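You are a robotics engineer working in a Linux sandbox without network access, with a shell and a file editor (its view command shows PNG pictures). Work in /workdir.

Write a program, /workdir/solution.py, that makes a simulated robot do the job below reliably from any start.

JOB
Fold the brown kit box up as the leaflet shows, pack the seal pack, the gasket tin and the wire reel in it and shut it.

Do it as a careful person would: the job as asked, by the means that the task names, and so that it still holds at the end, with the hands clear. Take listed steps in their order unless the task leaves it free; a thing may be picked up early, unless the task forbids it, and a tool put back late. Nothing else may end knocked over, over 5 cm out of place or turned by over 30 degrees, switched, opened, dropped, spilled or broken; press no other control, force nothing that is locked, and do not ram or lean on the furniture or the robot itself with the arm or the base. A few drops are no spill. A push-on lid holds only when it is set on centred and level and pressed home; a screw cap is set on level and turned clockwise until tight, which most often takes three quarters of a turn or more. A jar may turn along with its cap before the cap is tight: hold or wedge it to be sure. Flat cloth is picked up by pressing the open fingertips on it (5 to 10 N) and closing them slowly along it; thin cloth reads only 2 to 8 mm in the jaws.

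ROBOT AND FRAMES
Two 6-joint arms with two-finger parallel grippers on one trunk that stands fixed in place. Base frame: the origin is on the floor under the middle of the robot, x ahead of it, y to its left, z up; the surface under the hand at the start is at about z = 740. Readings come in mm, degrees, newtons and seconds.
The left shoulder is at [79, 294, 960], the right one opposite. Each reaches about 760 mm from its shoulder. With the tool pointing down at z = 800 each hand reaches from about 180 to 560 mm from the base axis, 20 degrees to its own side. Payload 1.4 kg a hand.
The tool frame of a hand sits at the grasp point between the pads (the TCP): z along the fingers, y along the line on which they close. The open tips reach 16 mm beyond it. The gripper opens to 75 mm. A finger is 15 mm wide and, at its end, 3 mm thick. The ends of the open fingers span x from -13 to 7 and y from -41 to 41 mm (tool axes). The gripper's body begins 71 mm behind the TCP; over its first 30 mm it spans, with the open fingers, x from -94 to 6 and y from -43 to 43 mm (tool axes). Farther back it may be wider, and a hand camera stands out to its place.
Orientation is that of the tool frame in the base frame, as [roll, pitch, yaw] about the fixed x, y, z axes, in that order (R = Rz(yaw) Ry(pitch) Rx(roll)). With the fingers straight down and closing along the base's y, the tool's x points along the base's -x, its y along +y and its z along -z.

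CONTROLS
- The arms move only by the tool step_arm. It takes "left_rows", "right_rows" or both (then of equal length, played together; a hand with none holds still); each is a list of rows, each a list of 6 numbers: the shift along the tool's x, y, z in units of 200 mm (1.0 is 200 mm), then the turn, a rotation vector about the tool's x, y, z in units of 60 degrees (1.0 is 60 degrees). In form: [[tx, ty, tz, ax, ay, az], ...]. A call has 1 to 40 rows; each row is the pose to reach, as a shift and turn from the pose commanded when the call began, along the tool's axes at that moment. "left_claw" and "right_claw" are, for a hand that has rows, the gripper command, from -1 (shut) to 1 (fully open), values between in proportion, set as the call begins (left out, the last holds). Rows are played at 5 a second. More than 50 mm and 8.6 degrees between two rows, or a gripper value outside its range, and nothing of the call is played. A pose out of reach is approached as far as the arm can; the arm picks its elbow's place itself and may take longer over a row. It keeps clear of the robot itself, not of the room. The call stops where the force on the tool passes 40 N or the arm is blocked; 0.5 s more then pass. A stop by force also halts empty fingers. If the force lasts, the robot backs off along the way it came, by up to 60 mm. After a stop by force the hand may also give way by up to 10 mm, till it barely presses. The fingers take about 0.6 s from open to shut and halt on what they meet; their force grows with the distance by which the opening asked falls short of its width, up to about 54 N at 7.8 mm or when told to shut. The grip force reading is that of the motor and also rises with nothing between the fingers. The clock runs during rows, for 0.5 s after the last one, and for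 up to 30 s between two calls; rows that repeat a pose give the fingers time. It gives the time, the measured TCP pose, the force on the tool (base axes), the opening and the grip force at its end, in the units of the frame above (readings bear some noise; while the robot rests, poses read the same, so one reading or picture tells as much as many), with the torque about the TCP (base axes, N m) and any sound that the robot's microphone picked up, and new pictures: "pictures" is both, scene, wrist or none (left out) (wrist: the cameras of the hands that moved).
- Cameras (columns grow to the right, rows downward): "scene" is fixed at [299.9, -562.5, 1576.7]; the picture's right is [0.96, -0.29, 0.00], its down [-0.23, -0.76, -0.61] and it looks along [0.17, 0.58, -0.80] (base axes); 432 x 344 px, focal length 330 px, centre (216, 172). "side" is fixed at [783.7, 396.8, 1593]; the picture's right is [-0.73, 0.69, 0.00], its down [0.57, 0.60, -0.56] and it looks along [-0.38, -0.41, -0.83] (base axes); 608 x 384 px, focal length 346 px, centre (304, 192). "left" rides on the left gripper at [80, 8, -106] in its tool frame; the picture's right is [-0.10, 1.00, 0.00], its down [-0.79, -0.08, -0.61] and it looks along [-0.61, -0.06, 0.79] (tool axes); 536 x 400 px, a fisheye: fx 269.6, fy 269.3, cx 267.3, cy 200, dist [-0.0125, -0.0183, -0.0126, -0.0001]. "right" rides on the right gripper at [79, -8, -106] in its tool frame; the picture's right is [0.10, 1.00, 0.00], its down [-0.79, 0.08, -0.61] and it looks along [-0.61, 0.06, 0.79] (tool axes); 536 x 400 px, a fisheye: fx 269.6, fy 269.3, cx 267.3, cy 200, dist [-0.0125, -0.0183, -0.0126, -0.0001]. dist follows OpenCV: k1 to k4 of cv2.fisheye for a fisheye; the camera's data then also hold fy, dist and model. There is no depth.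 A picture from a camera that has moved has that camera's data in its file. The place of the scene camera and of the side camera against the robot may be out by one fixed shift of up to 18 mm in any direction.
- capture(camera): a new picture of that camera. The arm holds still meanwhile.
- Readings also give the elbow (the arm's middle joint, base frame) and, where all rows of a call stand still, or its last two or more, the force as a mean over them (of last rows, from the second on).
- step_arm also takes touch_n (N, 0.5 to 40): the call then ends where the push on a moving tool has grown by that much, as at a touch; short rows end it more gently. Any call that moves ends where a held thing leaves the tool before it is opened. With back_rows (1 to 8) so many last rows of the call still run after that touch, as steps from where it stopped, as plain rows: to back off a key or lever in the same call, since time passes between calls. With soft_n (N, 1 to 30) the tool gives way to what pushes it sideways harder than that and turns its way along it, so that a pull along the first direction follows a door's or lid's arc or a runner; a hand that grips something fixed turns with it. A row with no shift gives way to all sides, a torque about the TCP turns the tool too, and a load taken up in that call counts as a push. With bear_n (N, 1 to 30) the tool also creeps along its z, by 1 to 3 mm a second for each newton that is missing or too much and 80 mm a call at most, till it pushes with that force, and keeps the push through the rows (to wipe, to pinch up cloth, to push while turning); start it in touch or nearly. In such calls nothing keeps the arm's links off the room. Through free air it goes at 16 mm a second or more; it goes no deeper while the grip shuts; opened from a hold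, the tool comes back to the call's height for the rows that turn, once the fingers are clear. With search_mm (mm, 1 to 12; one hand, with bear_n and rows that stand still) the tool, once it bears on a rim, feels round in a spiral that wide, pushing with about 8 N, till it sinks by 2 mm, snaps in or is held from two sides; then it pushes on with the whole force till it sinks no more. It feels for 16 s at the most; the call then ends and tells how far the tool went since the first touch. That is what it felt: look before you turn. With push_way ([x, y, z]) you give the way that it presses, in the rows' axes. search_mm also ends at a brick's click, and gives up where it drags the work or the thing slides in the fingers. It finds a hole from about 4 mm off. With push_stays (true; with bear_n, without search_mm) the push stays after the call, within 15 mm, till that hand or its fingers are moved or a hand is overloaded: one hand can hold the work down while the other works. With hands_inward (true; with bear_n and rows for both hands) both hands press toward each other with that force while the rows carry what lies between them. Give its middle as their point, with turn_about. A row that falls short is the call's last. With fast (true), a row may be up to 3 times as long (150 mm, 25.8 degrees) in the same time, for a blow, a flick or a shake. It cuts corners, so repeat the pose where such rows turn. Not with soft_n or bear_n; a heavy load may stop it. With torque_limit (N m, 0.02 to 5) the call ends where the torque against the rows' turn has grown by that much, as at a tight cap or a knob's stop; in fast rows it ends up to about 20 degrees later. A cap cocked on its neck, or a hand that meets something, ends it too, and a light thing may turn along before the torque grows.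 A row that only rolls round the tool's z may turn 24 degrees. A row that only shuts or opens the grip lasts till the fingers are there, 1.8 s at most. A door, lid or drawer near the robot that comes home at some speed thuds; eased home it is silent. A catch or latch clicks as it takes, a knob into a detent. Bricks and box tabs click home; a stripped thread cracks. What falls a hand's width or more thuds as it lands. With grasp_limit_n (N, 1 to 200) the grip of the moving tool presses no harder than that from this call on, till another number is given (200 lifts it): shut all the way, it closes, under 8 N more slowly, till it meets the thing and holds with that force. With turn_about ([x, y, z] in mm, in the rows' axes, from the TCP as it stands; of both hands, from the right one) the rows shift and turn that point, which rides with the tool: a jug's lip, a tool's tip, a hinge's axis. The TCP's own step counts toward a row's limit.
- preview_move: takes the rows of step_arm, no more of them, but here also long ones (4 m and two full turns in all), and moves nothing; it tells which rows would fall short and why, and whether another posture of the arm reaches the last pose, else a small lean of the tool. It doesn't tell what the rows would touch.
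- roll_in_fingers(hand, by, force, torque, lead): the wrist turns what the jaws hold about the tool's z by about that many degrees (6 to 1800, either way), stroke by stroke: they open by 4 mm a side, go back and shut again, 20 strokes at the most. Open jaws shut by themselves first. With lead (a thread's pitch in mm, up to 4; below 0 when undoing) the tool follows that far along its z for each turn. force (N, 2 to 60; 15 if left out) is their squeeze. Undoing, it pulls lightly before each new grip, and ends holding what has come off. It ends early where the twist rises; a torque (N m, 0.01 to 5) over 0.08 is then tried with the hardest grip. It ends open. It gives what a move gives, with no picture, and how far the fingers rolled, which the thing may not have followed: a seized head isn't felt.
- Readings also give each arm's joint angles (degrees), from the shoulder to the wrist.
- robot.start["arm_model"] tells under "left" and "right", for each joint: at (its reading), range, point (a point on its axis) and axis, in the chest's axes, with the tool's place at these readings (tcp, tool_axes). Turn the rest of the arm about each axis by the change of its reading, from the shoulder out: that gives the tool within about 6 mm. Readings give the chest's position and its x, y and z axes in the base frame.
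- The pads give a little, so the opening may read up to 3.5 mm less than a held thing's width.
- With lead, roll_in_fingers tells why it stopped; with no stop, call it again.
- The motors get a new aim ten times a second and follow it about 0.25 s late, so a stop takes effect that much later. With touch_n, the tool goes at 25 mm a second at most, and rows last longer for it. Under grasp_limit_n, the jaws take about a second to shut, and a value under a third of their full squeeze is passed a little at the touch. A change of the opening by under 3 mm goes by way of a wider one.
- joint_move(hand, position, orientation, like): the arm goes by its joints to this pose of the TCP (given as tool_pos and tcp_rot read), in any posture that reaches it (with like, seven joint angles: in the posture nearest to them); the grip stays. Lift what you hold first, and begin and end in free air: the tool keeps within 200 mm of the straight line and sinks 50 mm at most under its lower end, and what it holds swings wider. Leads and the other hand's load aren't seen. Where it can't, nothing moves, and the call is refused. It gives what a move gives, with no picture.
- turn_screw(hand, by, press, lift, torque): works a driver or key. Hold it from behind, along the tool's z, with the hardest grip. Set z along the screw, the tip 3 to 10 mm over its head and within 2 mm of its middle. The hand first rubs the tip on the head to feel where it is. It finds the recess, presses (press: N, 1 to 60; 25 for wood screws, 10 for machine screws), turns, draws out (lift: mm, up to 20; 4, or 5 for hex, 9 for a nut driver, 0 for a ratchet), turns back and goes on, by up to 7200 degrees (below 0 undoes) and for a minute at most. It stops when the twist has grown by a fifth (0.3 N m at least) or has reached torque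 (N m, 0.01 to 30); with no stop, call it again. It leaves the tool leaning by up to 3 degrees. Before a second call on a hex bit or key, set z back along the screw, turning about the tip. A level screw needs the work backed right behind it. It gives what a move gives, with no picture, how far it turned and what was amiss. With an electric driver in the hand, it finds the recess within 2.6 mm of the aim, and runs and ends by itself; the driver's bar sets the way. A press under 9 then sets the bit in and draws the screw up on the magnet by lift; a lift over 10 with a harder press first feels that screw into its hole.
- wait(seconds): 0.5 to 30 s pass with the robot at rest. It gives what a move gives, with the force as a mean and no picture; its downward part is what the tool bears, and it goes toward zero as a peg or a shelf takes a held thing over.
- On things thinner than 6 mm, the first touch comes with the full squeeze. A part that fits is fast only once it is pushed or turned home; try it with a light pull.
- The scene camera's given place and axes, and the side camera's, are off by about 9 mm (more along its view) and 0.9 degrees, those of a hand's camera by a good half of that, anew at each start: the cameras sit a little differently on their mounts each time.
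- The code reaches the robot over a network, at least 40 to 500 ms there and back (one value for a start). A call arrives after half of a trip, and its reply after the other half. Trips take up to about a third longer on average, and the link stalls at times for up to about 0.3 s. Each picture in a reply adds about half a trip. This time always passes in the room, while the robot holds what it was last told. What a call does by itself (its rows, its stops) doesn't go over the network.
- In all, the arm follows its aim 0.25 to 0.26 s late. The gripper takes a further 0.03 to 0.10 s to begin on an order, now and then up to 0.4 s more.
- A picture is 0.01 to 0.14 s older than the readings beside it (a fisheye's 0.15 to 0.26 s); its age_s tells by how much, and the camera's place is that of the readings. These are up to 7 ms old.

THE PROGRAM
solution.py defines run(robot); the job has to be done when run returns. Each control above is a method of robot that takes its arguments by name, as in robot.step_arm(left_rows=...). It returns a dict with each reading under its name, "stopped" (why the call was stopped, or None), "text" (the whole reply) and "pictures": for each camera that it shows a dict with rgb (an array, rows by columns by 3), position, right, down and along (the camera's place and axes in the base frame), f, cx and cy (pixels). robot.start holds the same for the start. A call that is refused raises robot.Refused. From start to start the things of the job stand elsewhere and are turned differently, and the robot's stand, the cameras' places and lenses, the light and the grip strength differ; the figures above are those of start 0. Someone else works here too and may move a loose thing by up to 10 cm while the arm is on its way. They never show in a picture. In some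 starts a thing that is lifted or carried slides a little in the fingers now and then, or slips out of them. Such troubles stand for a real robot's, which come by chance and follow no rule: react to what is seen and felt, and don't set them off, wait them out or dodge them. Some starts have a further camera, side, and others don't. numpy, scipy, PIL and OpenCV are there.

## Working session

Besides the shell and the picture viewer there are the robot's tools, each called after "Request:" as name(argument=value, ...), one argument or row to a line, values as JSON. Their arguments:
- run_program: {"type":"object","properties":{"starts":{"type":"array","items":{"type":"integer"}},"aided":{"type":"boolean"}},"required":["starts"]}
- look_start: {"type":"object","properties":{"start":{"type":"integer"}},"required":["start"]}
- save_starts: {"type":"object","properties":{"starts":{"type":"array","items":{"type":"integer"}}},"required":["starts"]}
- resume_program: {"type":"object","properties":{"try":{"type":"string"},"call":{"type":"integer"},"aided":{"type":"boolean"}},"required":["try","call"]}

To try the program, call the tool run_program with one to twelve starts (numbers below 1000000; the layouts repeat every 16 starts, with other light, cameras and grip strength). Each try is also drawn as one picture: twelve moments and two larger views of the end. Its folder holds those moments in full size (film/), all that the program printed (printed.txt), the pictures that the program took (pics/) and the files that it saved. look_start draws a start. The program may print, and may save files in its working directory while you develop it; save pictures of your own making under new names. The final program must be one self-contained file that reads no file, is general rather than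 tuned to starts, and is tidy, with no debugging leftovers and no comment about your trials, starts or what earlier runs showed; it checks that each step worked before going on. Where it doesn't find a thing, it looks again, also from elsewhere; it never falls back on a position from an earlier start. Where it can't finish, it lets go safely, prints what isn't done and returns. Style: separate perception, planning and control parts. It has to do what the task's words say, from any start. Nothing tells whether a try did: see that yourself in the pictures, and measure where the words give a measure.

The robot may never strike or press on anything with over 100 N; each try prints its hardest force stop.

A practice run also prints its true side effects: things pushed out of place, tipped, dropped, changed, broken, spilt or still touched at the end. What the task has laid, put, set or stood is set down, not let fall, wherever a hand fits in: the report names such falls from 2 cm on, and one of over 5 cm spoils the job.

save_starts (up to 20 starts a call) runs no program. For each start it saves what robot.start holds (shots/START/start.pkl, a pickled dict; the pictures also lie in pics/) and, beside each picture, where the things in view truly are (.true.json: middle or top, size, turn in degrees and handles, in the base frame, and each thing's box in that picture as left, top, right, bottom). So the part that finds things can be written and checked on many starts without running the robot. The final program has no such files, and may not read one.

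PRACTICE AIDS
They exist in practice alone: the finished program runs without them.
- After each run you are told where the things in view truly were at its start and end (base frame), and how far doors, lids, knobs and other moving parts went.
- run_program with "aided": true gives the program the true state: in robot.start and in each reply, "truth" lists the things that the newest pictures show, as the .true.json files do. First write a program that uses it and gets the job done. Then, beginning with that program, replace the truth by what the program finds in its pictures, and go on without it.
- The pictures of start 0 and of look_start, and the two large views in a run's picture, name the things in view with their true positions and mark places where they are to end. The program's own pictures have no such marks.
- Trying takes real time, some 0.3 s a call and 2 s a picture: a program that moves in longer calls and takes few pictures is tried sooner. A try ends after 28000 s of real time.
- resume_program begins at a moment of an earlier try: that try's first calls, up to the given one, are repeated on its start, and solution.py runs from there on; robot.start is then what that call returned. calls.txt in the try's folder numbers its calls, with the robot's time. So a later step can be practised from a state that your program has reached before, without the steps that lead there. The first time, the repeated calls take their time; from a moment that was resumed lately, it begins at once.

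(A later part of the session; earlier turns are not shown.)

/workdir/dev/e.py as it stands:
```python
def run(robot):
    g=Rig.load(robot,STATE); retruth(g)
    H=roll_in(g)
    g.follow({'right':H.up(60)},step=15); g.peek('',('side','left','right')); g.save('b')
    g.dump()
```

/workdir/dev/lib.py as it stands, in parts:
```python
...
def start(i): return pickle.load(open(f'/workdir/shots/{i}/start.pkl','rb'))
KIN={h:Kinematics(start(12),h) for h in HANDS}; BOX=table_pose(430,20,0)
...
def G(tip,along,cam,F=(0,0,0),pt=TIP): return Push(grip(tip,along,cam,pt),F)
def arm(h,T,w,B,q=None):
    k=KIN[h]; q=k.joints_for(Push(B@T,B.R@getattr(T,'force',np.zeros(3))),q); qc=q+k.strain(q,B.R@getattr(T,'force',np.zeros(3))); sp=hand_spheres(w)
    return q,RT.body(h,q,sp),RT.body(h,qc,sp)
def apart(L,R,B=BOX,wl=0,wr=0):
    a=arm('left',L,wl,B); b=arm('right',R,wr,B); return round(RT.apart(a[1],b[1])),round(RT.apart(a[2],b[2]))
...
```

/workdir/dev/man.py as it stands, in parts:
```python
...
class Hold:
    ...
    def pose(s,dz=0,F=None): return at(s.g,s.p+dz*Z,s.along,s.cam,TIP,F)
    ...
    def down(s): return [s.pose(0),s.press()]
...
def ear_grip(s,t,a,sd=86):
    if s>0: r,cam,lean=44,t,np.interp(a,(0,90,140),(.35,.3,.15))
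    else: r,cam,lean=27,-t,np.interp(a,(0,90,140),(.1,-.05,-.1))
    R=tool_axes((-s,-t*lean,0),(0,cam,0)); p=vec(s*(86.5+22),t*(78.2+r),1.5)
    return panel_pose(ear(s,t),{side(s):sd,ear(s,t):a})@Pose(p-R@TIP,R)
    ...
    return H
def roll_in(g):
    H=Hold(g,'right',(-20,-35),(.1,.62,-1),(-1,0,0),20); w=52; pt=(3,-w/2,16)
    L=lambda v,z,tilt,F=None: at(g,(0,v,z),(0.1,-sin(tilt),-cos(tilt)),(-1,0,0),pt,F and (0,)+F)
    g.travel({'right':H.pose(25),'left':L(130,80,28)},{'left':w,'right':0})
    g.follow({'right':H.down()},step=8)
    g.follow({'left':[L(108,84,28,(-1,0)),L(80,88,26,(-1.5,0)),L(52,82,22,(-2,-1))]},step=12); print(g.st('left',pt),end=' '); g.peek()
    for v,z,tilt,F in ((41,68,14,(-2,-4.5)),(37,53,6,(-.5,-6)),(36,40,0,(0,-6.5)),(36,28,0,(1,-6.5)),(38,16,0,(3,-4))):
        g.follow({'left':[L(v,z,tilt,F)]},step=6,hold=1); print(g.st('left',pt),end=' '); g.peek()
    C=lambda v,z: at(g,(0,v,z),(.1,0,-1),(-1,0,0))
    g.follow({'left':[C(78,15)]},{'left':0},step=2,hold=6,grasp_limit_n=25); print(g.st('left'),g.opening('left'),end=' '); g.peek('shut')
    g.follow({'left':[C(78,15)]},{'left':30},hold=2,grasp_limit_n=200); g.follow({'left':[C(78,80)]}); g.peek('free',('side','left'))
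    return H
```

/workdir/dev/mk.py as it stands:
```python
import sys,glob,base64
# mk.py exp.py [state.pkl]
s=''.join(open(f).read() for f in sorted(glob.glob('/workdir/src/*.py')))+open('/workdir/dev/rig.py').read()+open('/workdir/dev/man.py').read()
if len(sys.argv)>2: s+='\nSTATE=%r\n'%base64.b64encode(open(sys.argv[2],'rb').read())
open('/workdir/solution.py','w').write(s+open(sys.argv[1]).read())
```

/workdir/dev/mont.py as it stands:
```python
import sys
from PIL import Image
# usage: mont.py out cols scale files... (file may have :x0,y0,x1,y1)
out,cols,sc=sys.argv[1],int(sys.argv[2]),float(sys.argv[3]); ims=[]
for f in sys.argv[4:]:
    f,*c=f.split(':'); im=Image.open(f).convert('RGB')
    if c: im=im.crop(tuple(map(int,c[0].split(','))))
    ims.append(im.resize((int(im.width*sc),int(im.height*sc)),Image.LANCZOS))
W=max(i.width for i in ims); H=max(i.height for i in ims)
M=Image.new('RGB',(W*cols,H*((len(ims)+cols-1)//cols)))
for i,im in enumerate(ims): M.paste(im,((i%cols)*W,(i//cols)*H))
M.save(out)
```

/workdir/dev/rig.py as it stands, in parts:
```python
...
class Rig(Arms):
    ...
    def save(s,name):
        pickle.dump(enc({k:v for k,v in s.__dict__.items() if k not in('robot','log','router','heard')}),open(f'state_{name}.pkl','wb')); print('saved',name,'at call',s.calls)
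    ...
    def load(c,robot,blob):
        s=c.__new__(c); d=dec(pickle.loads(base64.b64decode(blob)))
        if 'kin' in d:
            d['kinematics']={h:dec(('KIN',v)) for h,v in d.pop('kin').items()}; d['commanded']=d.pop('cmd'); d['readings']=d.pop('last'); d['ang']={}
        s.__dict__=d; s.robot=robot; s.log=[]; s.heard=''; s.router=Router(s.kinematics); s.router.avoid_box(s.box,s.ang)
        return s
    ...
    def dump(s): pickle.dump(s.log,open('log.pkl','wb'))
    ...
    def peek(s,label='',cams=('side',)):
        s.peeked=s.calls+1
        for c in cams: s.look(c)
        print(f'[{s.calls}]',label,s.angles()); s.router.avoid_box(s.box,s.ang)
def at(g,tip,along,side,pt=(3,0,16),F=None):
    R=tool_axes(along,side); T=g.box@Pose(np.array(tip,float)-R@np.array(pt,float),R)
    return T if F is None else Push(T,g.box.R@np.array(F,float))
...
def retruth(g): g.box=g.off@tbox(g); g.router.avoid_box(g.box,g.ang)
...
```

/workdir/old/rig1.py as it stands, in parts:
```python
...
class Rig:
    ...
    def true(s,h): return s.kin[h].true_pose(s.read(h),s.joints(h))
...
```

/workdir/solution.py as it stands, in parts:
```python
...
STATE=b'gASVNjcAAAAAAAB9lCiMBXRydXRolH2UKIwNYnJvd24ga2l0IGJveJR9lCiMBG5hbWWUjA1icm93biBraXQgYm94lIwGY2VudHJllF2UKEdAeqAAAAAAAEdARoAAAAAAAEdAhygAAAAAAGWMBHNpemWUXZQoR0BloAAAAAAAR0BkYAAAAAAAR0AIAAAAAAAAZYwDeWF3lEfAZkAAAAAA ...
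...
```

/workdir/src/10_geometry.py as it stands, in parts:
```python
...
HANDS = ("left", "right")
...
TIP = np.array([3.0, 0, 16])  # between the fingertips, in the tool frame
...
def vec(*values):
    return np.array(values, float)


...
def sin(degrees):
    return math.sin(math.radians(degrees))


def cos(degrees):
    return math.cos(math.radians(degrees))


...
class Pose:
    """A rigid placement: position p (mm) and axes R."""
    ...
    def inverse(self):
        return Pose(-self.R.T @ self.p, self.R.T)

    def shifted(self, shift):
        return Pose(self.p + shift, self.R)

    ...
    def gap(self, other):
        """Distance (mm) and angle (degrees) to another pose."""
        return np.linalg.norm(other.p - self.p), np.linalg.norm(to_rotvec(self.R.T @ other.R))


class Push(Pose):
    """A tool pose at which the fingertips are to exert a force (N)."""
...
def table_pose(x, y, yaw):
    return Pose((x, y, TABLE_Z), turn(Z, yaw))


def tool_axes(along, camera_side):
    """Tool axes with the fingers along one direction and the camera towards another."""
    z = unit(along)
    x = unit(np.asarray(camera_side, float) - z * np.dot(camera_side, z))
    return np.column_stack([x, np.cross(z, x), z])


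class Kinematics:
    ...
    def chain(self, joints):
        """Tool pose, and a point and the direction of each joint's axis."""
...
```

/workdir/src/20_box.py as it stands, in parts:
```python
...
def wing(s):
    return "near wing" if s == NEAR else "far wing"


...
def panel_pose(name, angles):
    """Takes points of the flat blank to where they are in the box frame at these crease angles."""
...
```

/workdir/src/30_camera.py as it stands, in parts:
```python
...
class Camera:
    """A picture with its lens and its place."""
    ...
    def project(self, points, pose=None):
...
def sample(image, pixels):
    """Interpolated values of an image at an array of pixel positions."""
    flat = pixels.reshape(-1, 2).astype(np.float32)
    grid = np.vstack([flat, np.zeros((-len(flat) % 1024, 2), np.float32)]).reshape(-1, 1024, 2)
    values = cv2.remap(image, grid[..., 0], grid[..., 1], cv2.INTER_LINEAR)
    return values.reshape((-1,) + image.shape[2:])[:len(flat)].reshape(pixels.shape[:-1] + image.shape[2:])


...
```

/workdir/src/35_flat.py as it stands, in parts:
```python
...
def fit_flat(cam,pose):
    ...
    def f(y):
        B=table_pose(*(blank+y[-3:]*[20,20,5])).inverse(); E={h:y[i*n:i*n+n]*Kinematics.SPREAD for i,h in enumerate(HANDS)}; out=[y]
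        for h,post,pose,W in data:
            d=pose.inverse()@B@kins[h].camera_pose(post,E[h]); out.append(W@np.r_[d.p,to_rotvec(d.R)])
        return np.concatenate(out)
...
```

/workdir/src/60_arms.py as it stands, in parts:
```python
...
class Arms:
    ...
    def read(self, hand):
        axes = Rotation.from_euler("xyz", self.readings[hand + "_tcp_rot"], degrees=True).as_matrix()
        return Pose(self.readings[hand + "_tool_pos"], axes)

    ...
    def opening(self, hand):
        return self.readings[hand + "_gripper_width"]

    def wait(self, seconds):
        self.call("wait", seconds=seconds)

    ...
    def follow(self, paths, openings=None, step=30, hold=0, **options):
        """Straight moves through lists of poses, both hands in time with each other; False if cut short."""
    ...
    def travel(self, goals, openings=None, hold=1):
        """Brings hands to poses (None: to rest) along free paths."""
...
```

Request:
resume_program(
  try="035_start12",
  call=239,
  aided=true,
)

```text
start 12: the program ran to its end; ended at 428 s after 24 calls; force stops 0; side effects: none; picture: runs/036_start12/film.png
truly, at the start (base frame, mm): brown kit box middle [424.0, 27.0, 741.0], turned -175.0 degrees; seal pack middle [353.0, 302.0, 750.0], turned 137.0 degrees; brown kit box inside top [425.0, 25.0, 743.0], turned -175.0 degrees; gasket tin middle [560.0, 323.0, 749.0], turned 17.0 degrees; wire reel middle [328.0, -395.0, 749.0], turned -145.0 degrees; brown kit box right back ear middle [322.0, -88.0, 741.0], turned to 0.0 degrees (shut 90.0, open 0.0); brown kit box right side middle [314.0, 18.0, 741.0], turned to 0.0 degrees (shut 90.0, open 0.0); diaphragm middle [370.0, 575.0, 751.0], turned -90.0 degrees; brown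 kit box right lid wing middle [341.0, -191.0, 741.0], turned to 0.0 degrees (shut 90.0, open 0.0); scrap tray middle [430.0, 435.0, 752.0], turned -90.0 degrees; brown kit box back wall middle [433.0, -79.0, 741.0], turned to -0.0 degrees (shut 90.0, open 0.0); ring nut middle [325.0, 670.0, 748.0], turned -90.0 degrees; brown kit box right front ear middle [305.0, 125.0, 741.0], turned to -0.0 degrees (shut 90.0, open 0.0); brown kit box lid middle [441.0, -180.0, 741.0], turned to 0.0 degrees (shut 90.0, open 0.0); brown kit box front wall middle [416.0, 133.0, 741.0], turned to -0.0 degrees (shut 90.0, open 0.0); torn diaphragm middle [500.0, 575.0, 751.0], turned -90.0 degrees
truly, at the end (base frame, mm): brown kit box middle [427.0, 44.0, 742.0], turned -178.0 degrees; seal pack middle [353.0, 302.0, 750.0], turned 137.0 degrees; brown kit box inside top [427.0, 42.0, 743.0], turned -178.0 degrees; gasket tin middle [560.0, 323.0, 749.0], turned 17.0 degrees; wire reel middle [328.0, -395.0, 749.0], turned -145.0 degrees; brown kit box inner wall middle [423.0, 130.0, 793.0], turned to 61.5 degrees (shut 90.0, open 0.0); brown kit box wall top middle [422.0, 154.0, 784.0], turned to 52.2 degrees (shut 90.0, open 0.0); brown kit box front wall middle [423.0, 141.0, 761.0], turned to 52.7 degrees (shut 90.0, open 0.0); brown kit box right back ear middle [369.0, -42.0, 768.0], turned to 77.7 degrees (shut 90.0, open 0.0); brown kit box left front ear middle [483.0, 127.0, 769.0], turned to 85.1 degrees (shut 90.0, open 0.0); brown kit box right front ear middle [365.0, 121.0, 768.0], turned to 87.2 degrees (shut 90.0, open 0.0); brown kit box right side middle [339.0, 41.0, 766.0], turned to 86.5 degrees (shut 90.0, open 0.0); brown kit box back wall middle [431.0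, -62.0, 741.0], turned to -0.0 degrees (shut 90.0, open 0.0); brown kit box left back ear middle [492.0, -38.0, 768.0], turned to 76.9 degrees (shut 90.0, open 0.0); brown kit box left side middle [515.0, 48.0, 766.0], turned to 84.8 degrees (shut 90.0, open 0.0); brown kit box lid middle [435.0, -161.0, 760.0], turned to 13.7 degrees (shut 90.0, open 0.0)
truly, parts that move: brown kit box right back ear turns from 90 (shut) to 0 (open) degrees: 0 at the start, 0 to 77.8 on the way, 77.7 at the end; brown kit box right side turns from 90 (shut) to 0 (open) degrees: 0 at the start, 0 to 90.4 on the way, 86.5 at the end; brown kit box right lid wing turns from 90 (shut) to 0 (open) degrees: 0 at the start, 0 to 0 on the way, -0 at the end; brown kit box back wall turns from 90 (shut) to 0 (open) degrees: -0 at the start, -1.6 to 0.1 on the way, -0 at the end; brown kit box right front ear turns from 90 (shut) to 0 (open) degrees: -0 at the start, -0 to 108 on the way, 87.2 at the end; brown kit box lid turns from 90 (shut) to 0 (open) degrees: 0 at the start, 0 to 13.7 on the way, 13.7 at the end; brown kit box front wall turns from 90 (shut) to 0 (open) degrees: -0 at the start, -0.1 to 92.2 on the way, 52.7 at the end; brown kit box wall top turns from 90 (shut) to 0 (open) degrees: 0.2 at the start, 0.2 to 97.7 on the way, 52.2 at the end
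l tip[-0.3 47.8 83.7] F[ 2.2  0.1 -0.2] [243]  nFE=89 fFE=89 FW=86 WT=42 IW=16 box427,44,2
l tip[-0.5 37.  66.6] F[-1.7  0.7  2.3] [245]  nFE=92 fFE=95 FW=88 WT=55 IW=23 box427,44,2
l tip[-0.1 33.8 50.2] F[-2.   0.4  3.3] [247]  nS=86 fS=86 nFE=96 fFE=97 FW=91 WT=68 IW=29 box427,44,2
l tip[-0.1 37.2 35. ] F[0.2 0.1 2.2] [249]  nS=88 fS=88 nFE=94 fFE=94 WT=82 IW=36 box427,44,2
l tip[-0.5 40.7 22.4] F[ 0.2 -0.1  2.8] [251]  nS=90 fS=90 nFE=92 fFE=92 WT=97 IW=35 box427,44,2
l tip[-1.5 44.5 11. ] F[-1.2 -2.2  1.2] [253]  nFE=91 fFE=91 IW=41 box427,44,2
l tip[ 0.1 76.1 11.8] F[ 3.2 -1.1  0.6] 13.0 [255] shut nS=88 fS=88 nFE=90 FW=90 WT=70 IW=107 box427,44,2
[259] free IW=109 box427,44,2
[263]  nS=86 fS=85 nFE=87 fFE=85 FW=53 WT=52 IW=62 box427,44,2
saved b at call 263
```

```bash
cd /workdir && tail -26 runs/036_start12/calls.txt | cut -c1-110; cd runs/036_start12/pics; python3 ../../../dev/mont.py ../../../v/a.png 2 1.2 $(ls *_left.png | tail -2) $(ls *_right.png | tail -1) $(ls *_side.png | tail -2 | head -1)
```

```text
238 396.1 s capture
239 396.5 s capture
240 398.7 s step_arm
241 403.1 s step_arm
242 405.7 s step_arm
243 406.0 s capture
244 407.8 s step_arm
245 408.1 s capture
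246 409.8 s step_arm
247 410.0 s capture
248 411.7 s step_arm
249 411.9 s capture
250 413.6 s step_arm
251 413.8 s capture
252 415.5 s step_arm
253 415.7 s capture
254 420.0 s step_arm
255 420.2 s capture
256 421.9 s step_arm
257 423.2 s step_arm
258 423.5 s capture
259 423.8 s capture
260 427.1 s step_arm
261 427.3 s capture
262 427.7 s capture
263 428.1 s capture
```

View /workdir/v/a.png

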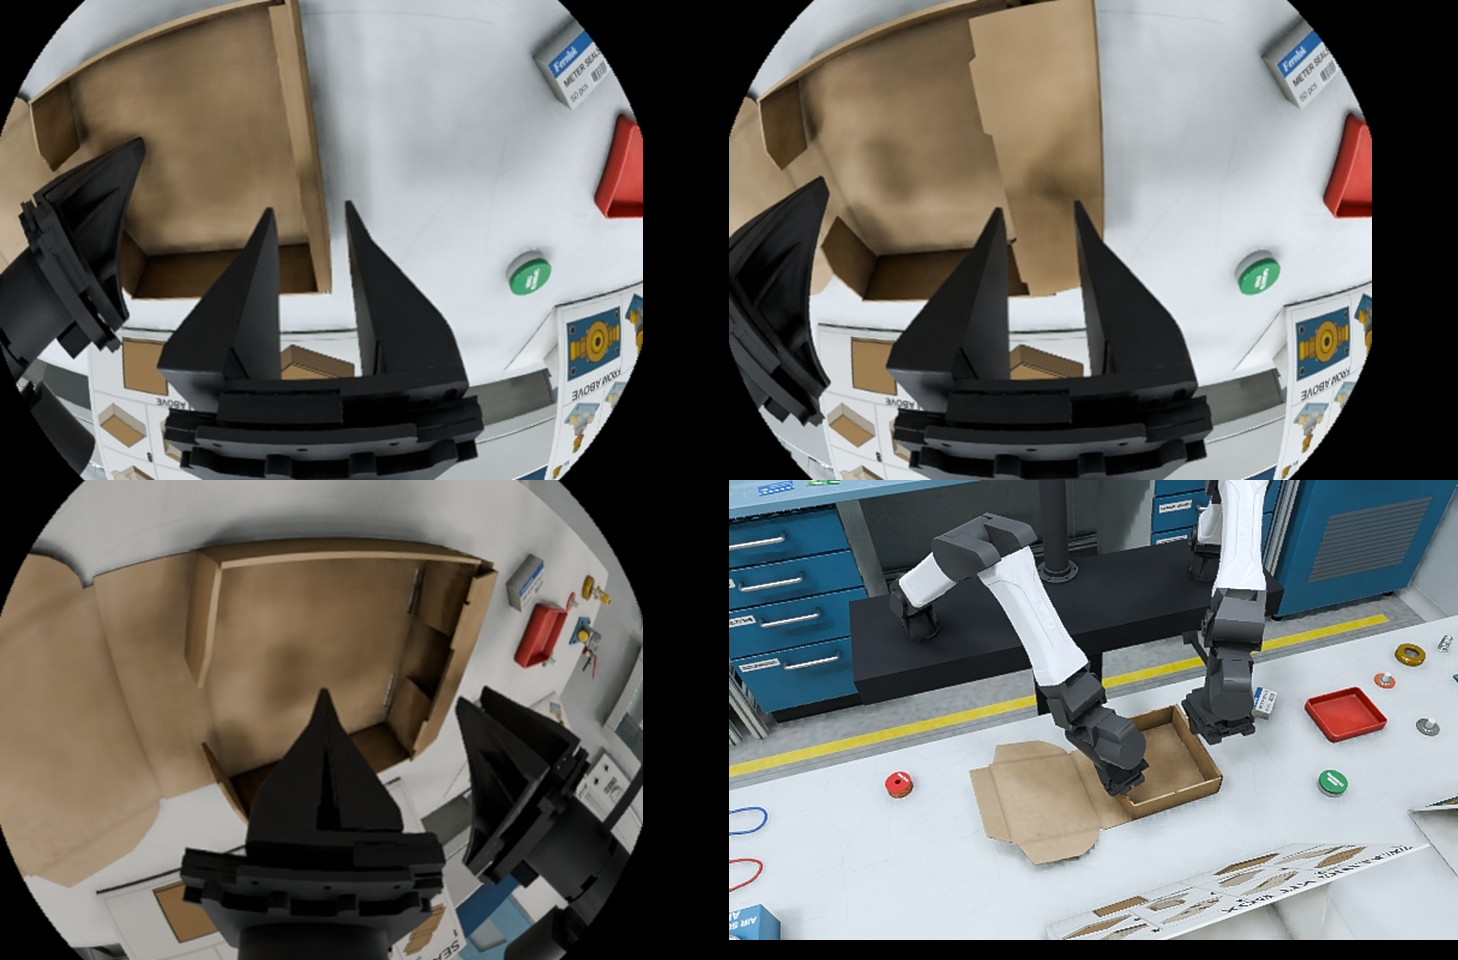

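```bash
cd /workdir && cat > /tmp/a.py <<'E'
exec(open('/workdir/dev/lib.py').read())
import json
from PIL import Image
ims=[]
for i in (12,0,3,7):
    st=start(i); T=json.load(open(f'shots/{i}/pics/000_left.true.json'))
    T=T if isinstance(T,list) else T['things']
    b=[t for t in T if t['name']=='brown kit box']
    if not b: continue
    b=b[0]; B=table_pose(b['centre'][0],b['centre'][1],b['yaw']%360-180)
    for h in HANDS:
        c=Camera(st['pictures'][h]); f=fit_flat(c,B.inverse()@c.pose)
        if f is None: continue
        U,V=np.meshgrid(np.arange(-90,90,.2),np.arange(95,60,-.2)); P=np.stack([U,V,U*0+3],-1)
        im=sample(c.rgb,c.project(P,f[0])).clip(0,255).astype(np.uint8)
        for v in (70,75,80): im[int((95-v)/.2),::6]=(255,0,0)
        ims.append(im); print(i,h,f[0].p)
Image.fromarray(np.vstack(ims)).save('v/a.png')
E
python3 /tmp/a.py; python3 - <<'E'
import json
T=json.load(open('/workdir/shots/12/pics/000_side.true.json'))
T=T if isinstance(T,list) else T['things']
for t in T:
    if 'kit' in t['name']: print({k:v for k,v in t.items() if k not in('box',)})
E
```

```text
12 left [-214.8  487.6  352. ]
12 right [-252.3  -91.4  376.9]
0 left [-244.1   87.   321.4]
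0 right [-189.9 -217.7  312.3]
3 left [-286.4   81.6  324.5]
3 right [ -58.5 -211.8  390. ]
7 left [-136.9  246.8  346.3]
7 right [-276.6  -33.1  355.7]
{'name': 'brown kit box', 'centre': [424.0, 27.0, 741.0], 'size': [173.0, 163.0, 3.0], 'yaw': -175.0, 'tilt': 0, 'foot_top_z': [740.0, 743.0]}
{'name': 'brown kit box inside', 'top': [425.0, 25.0, 743.0], 'size': [146.0, 126.0], 'yaw': -175.0}
{'name': 'brown kit box right back ear', 'centre': [322.0, -88.0, 741.0], 'handles': [[328.0, -108.0, 741.0]], 'moves': 'turns', 'axis': [-1.0, -0.08, 0.0], 'pivot': [319.0, -60.0, 741.0], 'now': 0.0, 'shut_open': [90.0, 0.0]}
{'name': 'brown kit box right side', 'centre': [314.0, 18.0, 741.0], 'moves': 'turns', 'axis': [-0.08, 1.0, 0.0], 'pivot': [338.0, 20.0, 741.0], 'now': 0.0, 'shut_open': [90.0, 0.0]}
{'name': 'brown kit box right lid wing', 'centre': [341.0, -191.0, 741.0], 'handles': [[328.0, -203.0, 741.0]], 'moves': 'turns', 'axis': [-0.08, 1.0, 0.0], 'pivot': [360.0, -186.0, 741.0], 'now': 0.0, 'shut_open': [90.0, 0.0]}
{'name': 'brown kit box back wall', 'centre': [433.0, -79.0, 741.0], 'moves': 'turns', 'axis': [-1.0, -0.08, 0.0], 'pivot': [431.0, -54.0, 741.0], 'now': -0.0, 'shut_open': [90.0, 0.0]}
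{'name': 'brown kit box right front ear', 'centre': [305.0, 125.0, 741.0], 'handles': [[307.0, 148.0, 741.0]], 'moves': 'turns', 'axis': [1.0, 0.08, 0.0], 'pivot': [307.0, 96.0, 741.0], 'now': -0.0, 'shut_open': [90.0, 0.0]}
{'name': 'brown kit box lid', 'centre': [441.0, -180.0, 741.0], 'moves': 'turns', 'axis': [-1.0, -0.08, 0.0], 'pivot': [435.0, -103.0, 741.0], 'now': 0.0, 'shut_open': [90.0, 0.0]}
{'name': 'brown kit box front wall', 'centre': [416.0, 133.0, 741.0], 'moves': 'turns', 'axis': [1.0, 0.08, 0.0], 'pivot': [418.0, 108.0, 741.0], 'now': -0.0, 'shut_open': [90.0, 0.0]}
```

View /workdir/v/a.png

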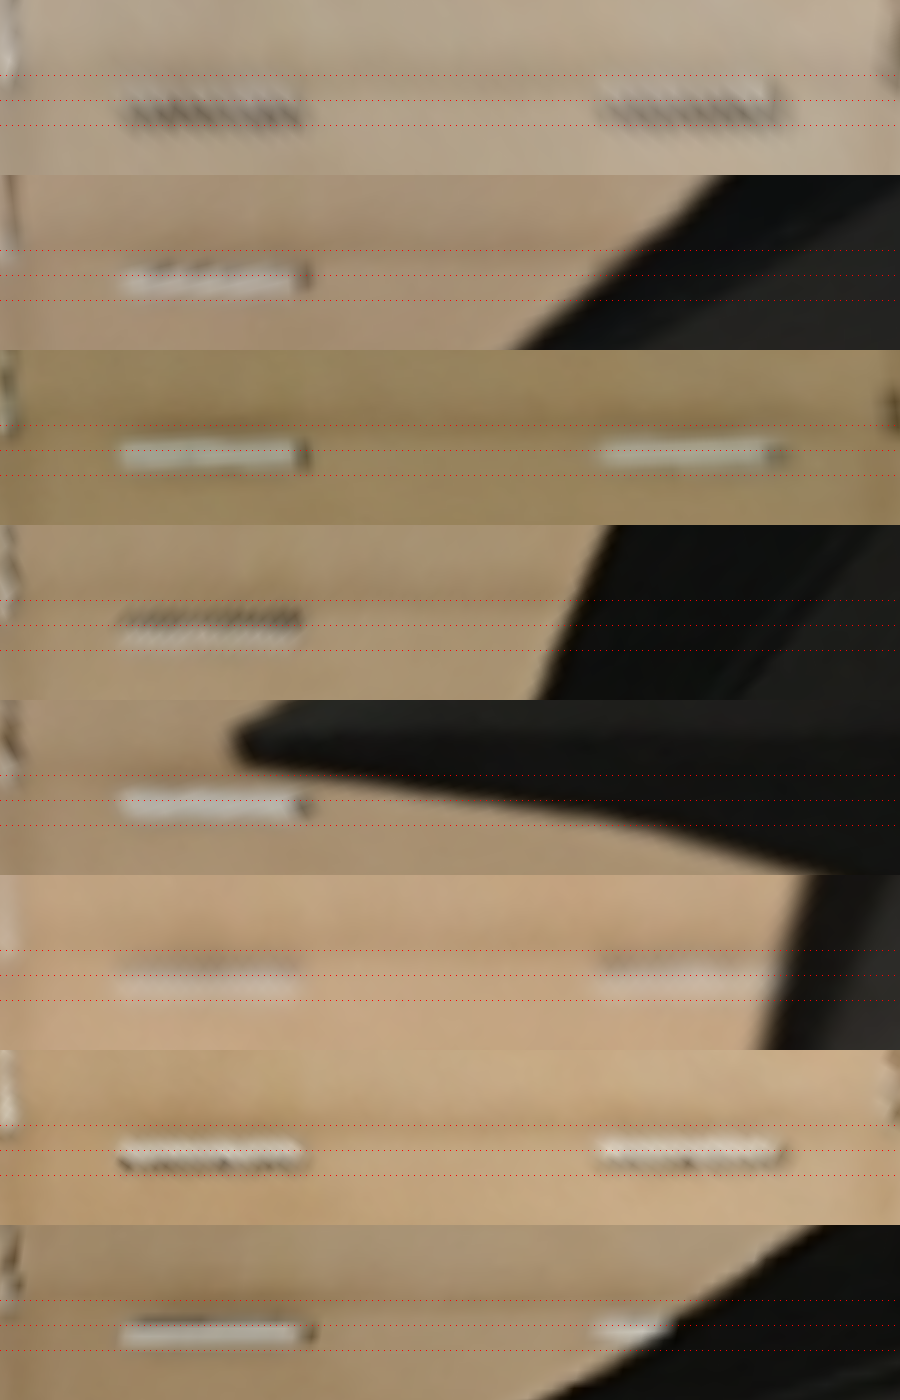

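```bash
cd /workdir && python3 - <<'E'
s=open('dev/man.py').read()
i=s.index('def roll_in(g):')
s=s[:i]+'''def roll_in(g):
    H=Hold(g,'right',(-20,-35),(.1,.62,-1),(-1,0,0),20); w=52; pt=(3,-w/2,16)
    L=lambda v,z,tilt,F=None: at(g,(0,v,z),(0.1,-sin(tilt),-cos(tilt)),(-1,0,0),pt,F and (0,)+F)
    g.travel({'right':H.pose(25),'left':L(130,80,28)},{'left':w,'right':0})
    g.follow({'right':H.down()},step=8)
    g.follow({'left':[L(108,84,28,(-1,0)),L(80,88,26,(-1.5,0)),L(52,82,22,(-2,-1))]},step=12); print(g.st('left',pt),end=' '); g.peek()
    g.follow({'left':[L(*k) for k in ((41,68,14,(-2,-4)),(37,53,6,(-.5,-5)),(36,40,0,(0,-5)),(38,26,0,(1,-5)))]},step=6,hold=1); print(g.st('left',pt),end=' '); g.peek()
    C=lambda v,z,F=None: at(g,(0,v,z),(.1,0,-1),(-1,0,0),TIP,F)
    g.follow({'left':[C(78,24)]},{'left':0},step=2,hold=6,grasp_limit_n=20); print(g.st('left'),g.opening('left'),end=' '); g.peek('shut')
    g.follow({'left':[C(78,24)]},{'left':0},hold=3,grasp_limit_n=200); print(g.st('left'),g.opening('left'),end=' '); g.peek('hard')
    g.follow({'left':[C(78,24)]},{'left':0},hold=3,grasp_limit_n=12); print(g.st('left'),g.opening('left'),end=' '); g.peek('soft')
    for f in (10,18,26):
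        g.follow({'left':[C(78,20,(0,0,-f))]},step=5,hold=1); print(g.st('left'),g.opening('left'),end=' '); g.peek(f)
    g.follow({'left':[C(78,18)]},{'left':30},hold=2,grasp_limit_n=200); g.follow({'left':[C(78,80)]}); g.peek('free',('side','left'))
    return H
'''
open('dev/man.py','w').write(s)
E
python3 dev/mk.py dev/e.py runs/035_start12/state_b.pkl
```

```text
(no output)
```

Request:
resume_program(
  try="035_start12",
  call=239,
  aided=true,
)

```text
start 12: the program ran to its end; ended at 433 s after 26 calls; force stops 0; side effects: none; picture: runs/037_start12/film.png
truly, at the start (base frame, mm): brown kit box middle [424.0, 27.0, 741.0], turned -175.0 degrees; seal pack middle [353.0, 302.0, 750.0], turned 137.0 degrees; brown kit box inside top [425.0, 25.0, 743.0], turned -175.0 degrees; gasket tin middle [560.0, 323.0, 749.0], turned 17.0 degrees; wire reel middle [328.0, -395.0, 749.0], turned -145.0 degrees; brown kit box right back ear middle [322.0, -88.0, 741.0], turned to 0.0 degrees (shut 90.0, open 0.0); brown kit box right side middle [314.0, 18.0, 741.0], turned to 0.0 degrees (shut 90.0, open 0.0); diaphragm middle [370.0, 575.0, 751.0], turned -90.0 degrees; brown kit box right lid wing middle [341.0, -191.0, 741.0], turned to 0.0 degrees (shut 90.0, open 0.0); scrap tray middle [430.0, 435.0, 752.0], turned -90.0 degrees; brown kit box back wall middle [433.0, -79.0, 741.0], turned to -0.0 degrees (shut 90.0, open 0.0); ring nut middle [325.0, 670.0, 748.0], turned -90.0 degrees; brown kit box right front ear middle [305.0, 125.0, 741.0], turned to -0.0 degrees (shut 90.0, open 0.0); brown kit box lid middle [441.0, -180.0, 741.0], turned to 0.0 degrees (shut 90.0, open 0.0); brown kit box front wall middle [416.0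, 133.0, 741.0], turned to -0.0 degrees (shut 90.0, open 0.0); torn diaphragm middle [500.0, 575.0, 751.0], turned -90.0 degrees
truly, at the end (base frame, mm): brown kit box middle [427.0, 44.0, 742.0], turned -178.0 degrees; seal pack middle [353.0, 302.0, 750.0], turned 137.0 degrees; brown kit box inside top [427.0, 42.0, 743.0], turned -178.0 degrees; gasket tin middle [560.0, 323.0, 749.0], turned 17.0 degrees; wire reel middle [328.0, -395.0, 749.0], turned -145.0 degrees; brown kit box wall top middle [424.0, 122.0, 791.0], turned to 81.4 degrees (shut 90.0, open 0.0); brown kit box inner wall middle [424.0, 119.0, 767.0], turned to 97.7 degrees (shut 90.0, open 0.0); brown kit box front wall middle [423.0, 126.0, 766.0], turned to 89.5 degrees (shut 90.0, open 0.0); brown kit box right back ear middle [370.0, -42.0, 767.0], turned to 77.7 degrees (shut 90.0, open 0.0); brown kit box right front ear middle [366.0, 120.0, 767.0], turned to 89.6 degrees (shut 90.0, open 0.0); brown kit box right side middle [340.0, 41.0, 766.0], turned to 88.8 degrees (shut 90.0, open 0.0); brown kit box back wall middle [431.0, -62.0, 741.0], turned to -0.0 degrees (shut 90.0, open 0.0); brown kit box left back ear middle [490.0, -38.0, 767.0], turned to 76.9 degrees (shut 90.0, open 0.0); brown kit box left side middle [514.0, 47.0, 766.0], turned to 88.7 degrees (shut 90.0, open 0.0); brown kit box lid middle [435.0, -161.0, 760.0], turned to 13.7 degrees (shut 90.0, open 0.0); brown kit box right lid wing middle [334.0, -168.0, 760.0], turned to -0.0 degrees (shut 90.0, open 0.0)
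truly, parts that move: brown kit box right back ear turns from 90 (shut) to 0 (open) degrees: 0 at the start, 0 to 77.7 on the way, 77.7 at the end; brown kit box right side turns from 90 (shut) to 0 (open) degrees: 0 at the start, 0 to 90.1 on the way, 88.8 at the end; brown kit box right lid wing turns from 90 (shut) to 0 (open) degrees: 0 at the start, 0 to 0 on the way, -0 at the end; brown kit box back wall turns from 90 (shut) to 0 (open) degrees: -0 at the start, -0 to 0.1 on the way, -0 at the end; brown kit box right front ear turns from 90 (shut) to 0 (open) degrees: -0 at the start, -0 to 92.9 on the way, 89.6 at the end; brown kit box lid turns from 90 (shut) to 0 (open) degrees: 0 at the start, 0 to 13.7 on the way, 13.7 at the end; brown kit box front wall turns from 90 (shut) to 0 (open) degrees: -0 at the start, -0 to 90.5 on the way, 89.5 at the end; brown kit box inner wall turns from 90 (shut) to 0 (open) degrees: 14 at the start, 14 to 108.8 on the way, 97.7 at the end
l tip[-0.5 48.3 83.4] F[1.  1.  0.1] [243]  nFE=89 fFE=89 FW=86 WT=42 IW=15 box427,44,2
l tip[-1.  41.1 23.4] F[-0.8 -0.1  2.8] [245]  nS=90 fS=90 nFE=93 fFE=93 FW=90 WT=94 IW=38 box427,44,2
l tip[ 0.1 73.3 23.4] F[-0.  -0.4 -1.6] 20.1 [247] shut nFE=90 fFE=90 FW=89 WT=96 IW=63 box427,44,2
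l tip[-0.6 76.1 25.1] F[ 1.5 -1.3  1.9] 8.7 [249] hard nS=88 fS=88 FW=90 WT=71 IW=109 box427,44,2
l tip[-0.4 76.5 25.1] F[-1.2  0.7  0.3] 9.4 [251] soft  box427,44,2
l tip[-0.3 78.2 22.9] F[-0.7  0.1  9.7] 9.4 [253] 10 WT=73 IW=108 box427,44,2
  # 254 ['heard: click, click']
l tip[-0.4 78.4 15.6] F[ 0.7 -1.4 13.5] 9.1 [255] 18 WT=81 IW=100 box427,44,2
l tip[-1.3 79.2  2.5] F[ 1.2 -2.3 16.5] 9.3 [257] 26 IW=99 box427,44,2
[261] free  box427,44,2
[265]   box427,44,2
saved b at call 265
```

```bash
cd /workdir
cat > /tmp/a.py <<'E'
exec(open('/workdir/dev/lib.py').read())
def wg(s,a,lid,cam,lam,r=30):
    R=tool_axes((-s*sin(lam),cos(lam),0),(s*cam,0,0)); p=vec(s*(82+r),-248,1.5)
    return panel_pose(wing(s),{'lid':lid,wing(s):a})@Pose(p-R@TIP,R)
for x in (420,475):
  B=table_pose(x,35,0)
  L=G((0,30,3),(.08,-.55,-1),(-1,0,0),(0,0,-16))
  for lid in (60,85):
   for s in (-1,1):
    for cam in (-1,1):
     for lam in (0,15):
      out=[];q=None
      for a in (0,20,60,100,130,155):
        T=wg(s,a,lid,cam,lam if s<0 or a>50 else -10)
        q,b,bc=arm('right',T,0,B,q)
        out.append((round((B@T).gap(KIN['right'].chain(q)[0])[1]),int(q[4]),int(q[5]),apart(L,T,B)[1]))
      print(x,lid,s,cam,lam,*[' %2d/%3d/%4d/%3d'%o for o in out])
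print(KIN['right'].limits)
E
python3 /tmp/a.py
```

```text
420 60 -1 -1 0  30/ 83/-116/260  13/ 71/-116/253   0/ 63/ -91/238   0/ 62/ -54/211   0/ 61/ -29/218   0/ 60/  -9/238
420 60 -1 -1 15  25/ 91/-116/257   6/ 80/-116/253   0/ 80/ -80/217   0/ 75/ -50/182   0/ 69/ -30/191   0/ 64/ -14/221
420 60 -1 1 0   0/ 60/  12/261   0/ 60/  31/253   0/ 60/  69/238   0/ 60/ 109/231  17/ 52/ 116/234  34/ 44/ 116/240
420 60 -1 1 15   0/ 65/  21/261   0/ 70/  41/253   0/ 76/  79/238   0/ 74/ 115/204  19/ 62/ 116/226  33/ 52/ 116/240
420 60 1 -1 0   0/ 61/  12/253   0/ 58/  -5/245   0/ 60/ -44/213   0/ 61/ -82/202   0/ 61/-112/217  19/ 68/-116/220
420 60 1 -1 15   0/ 61/  12/253   0/ 58/  -5/245   5/ 71/ -44/192   0/ 76/ -76/172   0/ 76/-103/190  11/ 78/-116/207
420 60 1 1 0  39/ 75/-116/217  55/ 57/-116/247  70/  4/-116/232  98/  4/-116/228  124/  4/-116/230  148/  4/-116/237
420 60 1 1 15  39/ 75/-116/217  55/ 57/-116/247  81/  4/-116/226  107/  4/-116/200  133/  4/-116/219  155/  4/-116/237
420 85 -1 -1 0  17/ 95/-116/168   0/ 86/-114/170   0/ 86/ -74/126   0/ 86/ -38/117   0/ 85/ -13/119   0/ 85/   6/144
420 85 -1 -1 15  11/105/-116/184   0/101/-106/162   0/100/ -66/ 83   0/ 95/ -34/ 64   0/ 89/ -12/ 94   0/ 84/   4/132
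420 85 -1 1 0   0/ 85/  31/191   0/ 85/  50/198   0/ 85/  89/169  12/ 80/ 116/145  36/ 68/ 116/161  56/ 57/ 116/193
420 85 -1 1 15   0/ 94/  35/201   0/ 98/  57/189   0/100/  98/152  17/ 89/ 116/116  40/ 75/ 116/129  57/ 62/ 116/169
420 85 1 -1 0   0/ 88/  20/189   0/ 85/   2/179   7/ 85/ -32/125   0/ 85/ -69/105   0/ 85/ -98/116   8/ 88/-116/132
420 85 1 -1 15   0/ 88/  20/189   0/ 85/   2/179  46/ 87/ -74/108   3/ 99/ -64/ 80   0/100/ -92/ 92   4/100/-116/128
420 85 1 1 0  34/103/-116/125  52/109/-116/198  86/129/-116/161  109/176/-116/127  122/176/-116/142  136/176/-116/179
420 85 1 1 15  34/103/-116/125  52/109/-116/198  87/127/-116/135  105/176/-116/ 89  116/176/-116/111  128/176/-116/164
475 60 -1 -1 0  35/ 80/-116/261  18/ 71/-116/254   0/ 62/ -96/240   0/ 61/ -58/211   0/ 61/ -32/218   0/ 60/ -11/240
475 60 -1 -1 15  28/ 89/-116/259   9/ 81/-116/254   0/ 79/ -86/215   0/ 75/ -54/182   0/ 69/ -33/191   0/ 64/ -16/222
475 60 -1 1 0   0/ 60/  10/262   0/ 60/  29/254   0/ 60/  68/240   0/ 60/ 108/233  17/ 53/ 116/235  34/ 45/ 116/242
475 60 -1 1 15   0/ 64/  18/262   0/ 69/  38/254   0/ 75/  76/239   0/ 74/ 112/206  18/ 63/ 116/224  33/ 53/ 116/241
475 60 1 -1 0   1/ 61/  12/254   1/ 58/  -5/247   6/ 60/ -43/222   0/ 60/ -83/207   0/ 60/-114/217  21/ 67/-116/219
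475 60 1 -1 15   1/ 61/  12/254   1/ 58/  -5/247  16/ 71/ -43/201   0/ 76/ -78/178   0/ 76/-106/190  14/ 77/-116/205
475 60 1 1 0  41/ 72/-116/223  55/ 23/-116/249  66/  4/-116/234  91/  4/-116/230  116/  4/-116/232  139/  4/-116/239
475 60 1 1 15  41/ 72/-116/223  55/ 23/-116/249  78/  4/-116/234  101/  4/-116/201  126/  4/-116/220  148/  4/-116/238
475 85 -1 -1 0  23/ 97/-116/158   5/ 88/-116/167   0/ 86/ -80/134   0/ 85/ -43/117   0/ 85/ -18/120   0/ 85/   2/145
475 85 -1 -1 15  18/106/-116/166   0/100/-114/162   0/100/ -73/ 87   0/ 95/ -39/ 73   3/ 90/ -16/ 97   5/ 84/   1/135
475 85 -1 1 0   0/ 85/  27/191   0/ 85/  46/203   0/ 85/  85/164   9/ 81/ 116/142  34/ 70/ 116/160  54/ 60/ 116/189
475 85 -1 1 15   0/ 93/  30/202   0/ 97/  51/198   0/100/  93/143  14/ 91/ 116/111  37/ 78/ 116/128  55/ 65/ 116/168
475 85 1 -1 0  10/ 88/  19/199  11/ 85/   1/191  17/ 85/ -35/137   8/ 85/ -72/114   0/ 85/-101/116  11/ 89/-116/128
475 85 1 -1 15  10/ 88/  19/199  11/ 85/   1/191  29/ 94/ -37/116  12/100/ -71/ 93   0/100/ -96/ 91   7/100/-116/121
475 85 1 1 0  37/103/-116/123  55/108/-116/200  92/122/-116/166  118/176/-116/130  132/176/-116/145  147/176/-116/183
475 85 1 1 15  37/103/-116/123  55/108/-116/200  94/119/-116/188  115/176/-116/ 86  127/176/-116/113  139/176/-116/165
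[[-148.  173.]
 [ -88.  118.]
 [   2.  175.]
 [ -88.   88.]
 [   2.  178.]
 [-118.  118.]]
```

```bash
cd /workdir && cat runs/031_start12/printed.txt | cut -c1-150; cat runs/029_start12/printed.txt | cut -c1-150 | tail -50
```

```text
[145] pinch nS=86 fS=86 nBE=-10 box425,45,3
2.0
[147] 90 fS=83 fFE=88 box425,45,3
[150] top fS=85 fFE=147 box425,45,3
l tip[63.9 40.8 28.5] F[-2.2 -2.7  1.2] [66.1 40.1 25. ]
[154] free fS=82 fFE=84 box425,45,3
[158] pinch nFE=15 LID=13 box425,45,3
1.9
[160] 90 nS=79 nFE=89 box425,45,3
[163] top nS=85 nFE=149 box425,46,3
l tip[-72.6  50.5  29.7] F[ 0.5 -2.7  2.3] [-74.6  54.8  24.4]
[167] free nS=86 nFE=86 box425,46,3
[170]   box425,46,3
saved a at call 170
[174] pinch fS=86 box425,46,3
2.2
[176] 90 fS=83 fBE=90 box425,46,3
[179] top fBE=133 box425,46,3
r tip[ 57.  -46.3  33.2] F[0.8 3.2 1.8] [ 57.  -47.1  25.6]
[183] free fBE=78 box425,46,3
[187] pinch nBE=14 box425,46,3
1.7
[189] 90 nS=81 nBE=89 box425,46,3
[192] top nS=79 nBE=132 box425,45,3
r tip[-70.1 -59.2  29.5] F[0.7 4.1 1. ] [-69.  -59.1  24.8]
[196] free nS=84 nBE=77 box425,45,3
[199]   box425,45,3
saved b at call 199
l tip[126.   24.2   9.9] F[5.6 1.2 0.3]
l tip[90.4 24.5 36.7] F[ 4.5 -1.   0.4] [70]  fS=85 box426,45,3
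  f [4. 0. 0.] e [-2.2  1.8  2.8] 92 23
  f [4.  0.6 0.5] e [0.3 2.4 2.3] 96 23
  f [4.1 1.5 1.1] e [2.6 2.4 1.9] 101 23
  f [4.2 2.4 1.6] e [0.7 0.9 1.2] 116 23
  f [4.2 2.8 1.8] e [-2.7 -0.5  0.4] 133 23
  f [3.9 3.  2. ] e [ 2.2 -0.1 -0.2] 135 23
  f [4.2 2.6 1.8] e [5.3 2.  0. ] 136 23
  f [4.9 2.4 1.5] e [7.2 5.4 0.4] 137 23
  f [5.7 2.4 1.2] e [7.2 5.3 0.3] 137 23
  f [6.5 2.4 0.9] e [6.9 5.  0.4] 137 23
l tip[59.6 27.4 21.5] F[4.1 0.4 6.5] [93]  fS=137 fFE=-6 fBE=-6 box426,45,3
[97] free fS=82 box426,45,3
saved a at call 97
l tip[-126.    24.6   11.2] F[-6.7  1.9  1.8]
l tip[-90.8  25.4  39.2] F[-4.6 -0.6 -0.4] [102]  nS=83 box426,45,3
  f [4. 0. 0.] e [ 3.3 -0.6  2.2] 82 85
  f [ 4.5 -0.4  0.1] e [ 1.2 -1.3  1.8] 82 99
  f [ 4.9 -0.8  0.1] e [ 0.7 -1.5  1.6] 82 111
  f [ 5.2 -1.2  0.1] e [ 1.1 -1.2  1.5] 82 122
  f [ 5.6 -1.5  0. ] e [ 2.1 12.7 -6.2] 82 126
  f [ 5.2 -0.5 -0.1] e [ 1.9 12.6 -6.1] 82 126
  f [ 4.7  0.5 -0.1] e [ 2.  12.1 -6. ] 82 126
  f [ 4.3  1.4 -0.2] e [ 3.1 12.2 -6. ] 82 133
  f [ 5.3  1.9 -0.8] e [ 3.   9.3 -4.1] 82 134
  f [ 6.4  2.1 -1.4] e [ 2.9  8.8 -3.8] 82 135
  f [ 7.5  2.4 -2. ] e [ 5.3  9.8 -3.2] 82 137
  f [10.2  2.6 -3.1] e [ 4.2  9.6 -3.3] 82 138
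  f [11.1  2.6 -3.6] e [ 3.8  9.5 -3. ] 82 139
  f [11.1  2.5 -3.7] e [ 5.6 10.8 -2.4] 82 142
  f [11.1  2.4 -3.8] e [ 5.7 10.6 -2.4] 82 142
  f [11.1  2.3 -3.9] e [ 5.6 10.7 -2.4] 82 142
l tip[-64.4  30.3  18.7] F[-6.5  3.6 12.8] [137]  nS=143 nFE=-18 nBE=-18 box426,45,3
[141] free nS=85 nFE=-6 nBE=-6 box426,45,3
saved b at call 141
```

```bash
cd /workdir && cat >> dev/man.py <<'E'
def LA(bw,lid,fl=0,**k): return {'back wall':bw,'lid':lid,'flap':fl,**k}
def flap_grip(g,bw,lid,fl,back=0,u=-20,F=None):
    R=tool_axes((.1,1,0),(-1,0,0)); T=g.box@panel_pose('flap',LA(bw,lid,fl))@Pose(vec(u,-298-back,1.5)-R@TIP,R)
    return T if F is None else Push(T,g.box.R@vec(*F))
def wing_grip(g,s,a,A,lam=10,r=30,back=0):
    R=tool_axes((-s*sin(lam),cos(lam),0),(-s,0,0)); p=vec(s*(82+r),-248-back,1.5)
    return g.box@panel_pose(wing(s),dict(A,**{wing(s):a}))@Pose(p-R@TIP,R)
def redo_ears(g,top=157):
    t=-1; h='right'
    for s in (1,-1):
        P=lambda a,dz=0: g.box@ear_grip(s,t,a,89).shifted(dz*Z); a0=77
        g.travel({h:P(a0,45)},{h:30}); g.follow({h:[P(a0)]},step=15); g.follow({h:[P(a0)]},{h:0},hold=3)
        g.follow({h:[P(a) for a in (90,110,125,140,top)]},step=12); g.wait(5); g.peek('top')
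        g.follow({h:[P(a) for a in (130,110,90)]},step=20); g.follow({h:[P(90)]},{h:30},hold=1); g.follow({h:[P(90,50)]}); g.peek('free')
def back_up(g):
    P=lambda *a,**k: flap_grip(g,*a,**k); h='right'
    g.travel({h:P(0,14,25,45)},{h:40}); g.follow({h:[P(0,14,25)]},step=15); g.follow({h:[P(0,14,25)]},{h:1.5},hold=3); print(g.opening(h))
    g.follow({h:[P(15,14,20),P(30,14,10),P(45,14,5),P(60,14,0),P(75,14,0),P(90,14,-8)]},step=20); g.wait(4); g.peek('up')
    g.follow({h:[P(70,14,0),P(55,14,0)]},step=20); g.follow({h:[P(55,14,0)]},{h:40},hold=1); g.follow({h:[P(55,14,0,45)]}); g.peek('free',('side','right'))
def fold_wings(g):
    h='right'
    for s,a0,top,lam in ((-1,25,155,10),(1,0,145,10)):
        A=LA(g.ang['back wall'],g.ang['lid']); P=lambda a,back=0: wing_grip(g,s,a,A,lam,back=back)
        g.travel({h:P(a0/2,50)},{h:45}); g.follow({h:[P(a0/2)]},step=15); g.follow({h:[P(a0)]},{h:0},hold=3); print(g.opening(h),end=' '); g.peek('pinch')
        g.follow({h:[P(a) for a in (40,55,70,90)]},step=15); g.peek('90')
        g.follow({h:[P(a) for a in (110,125,top)]},step=12); g.wait(5); print(g.st(h),g.box.inverse()(P(top)(TIP)),end=' '); g.peek('top')
        g.follow({h:[P(a) for a in (120,100,85)]},step=20); g.follow({h:[P(85)]},{h:30},hold=1); g.follow({h:[P(85,60)]}); g.peek('free',('side','right'))
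E
cat > dev/e.py <<'E'
def run(robot):
    g=Rig.load(robot,STATE); retruth(g)
    H=Hold(g,'left',(0,30),(.08,-.45,-1),(-1,0,0),16)
    g.travel({'left':H.pose(25)},{'left':0}); g.follow({'left':H.down()},step=8)
    redo_ears(g); back_up(g); g.save('a'); fold_wings(g); g.save('b')
    g.dump()
E
python3 dev/mk.py dev/e.py runs/037_start12/state_b.pkl
```

```text
(no output)
```

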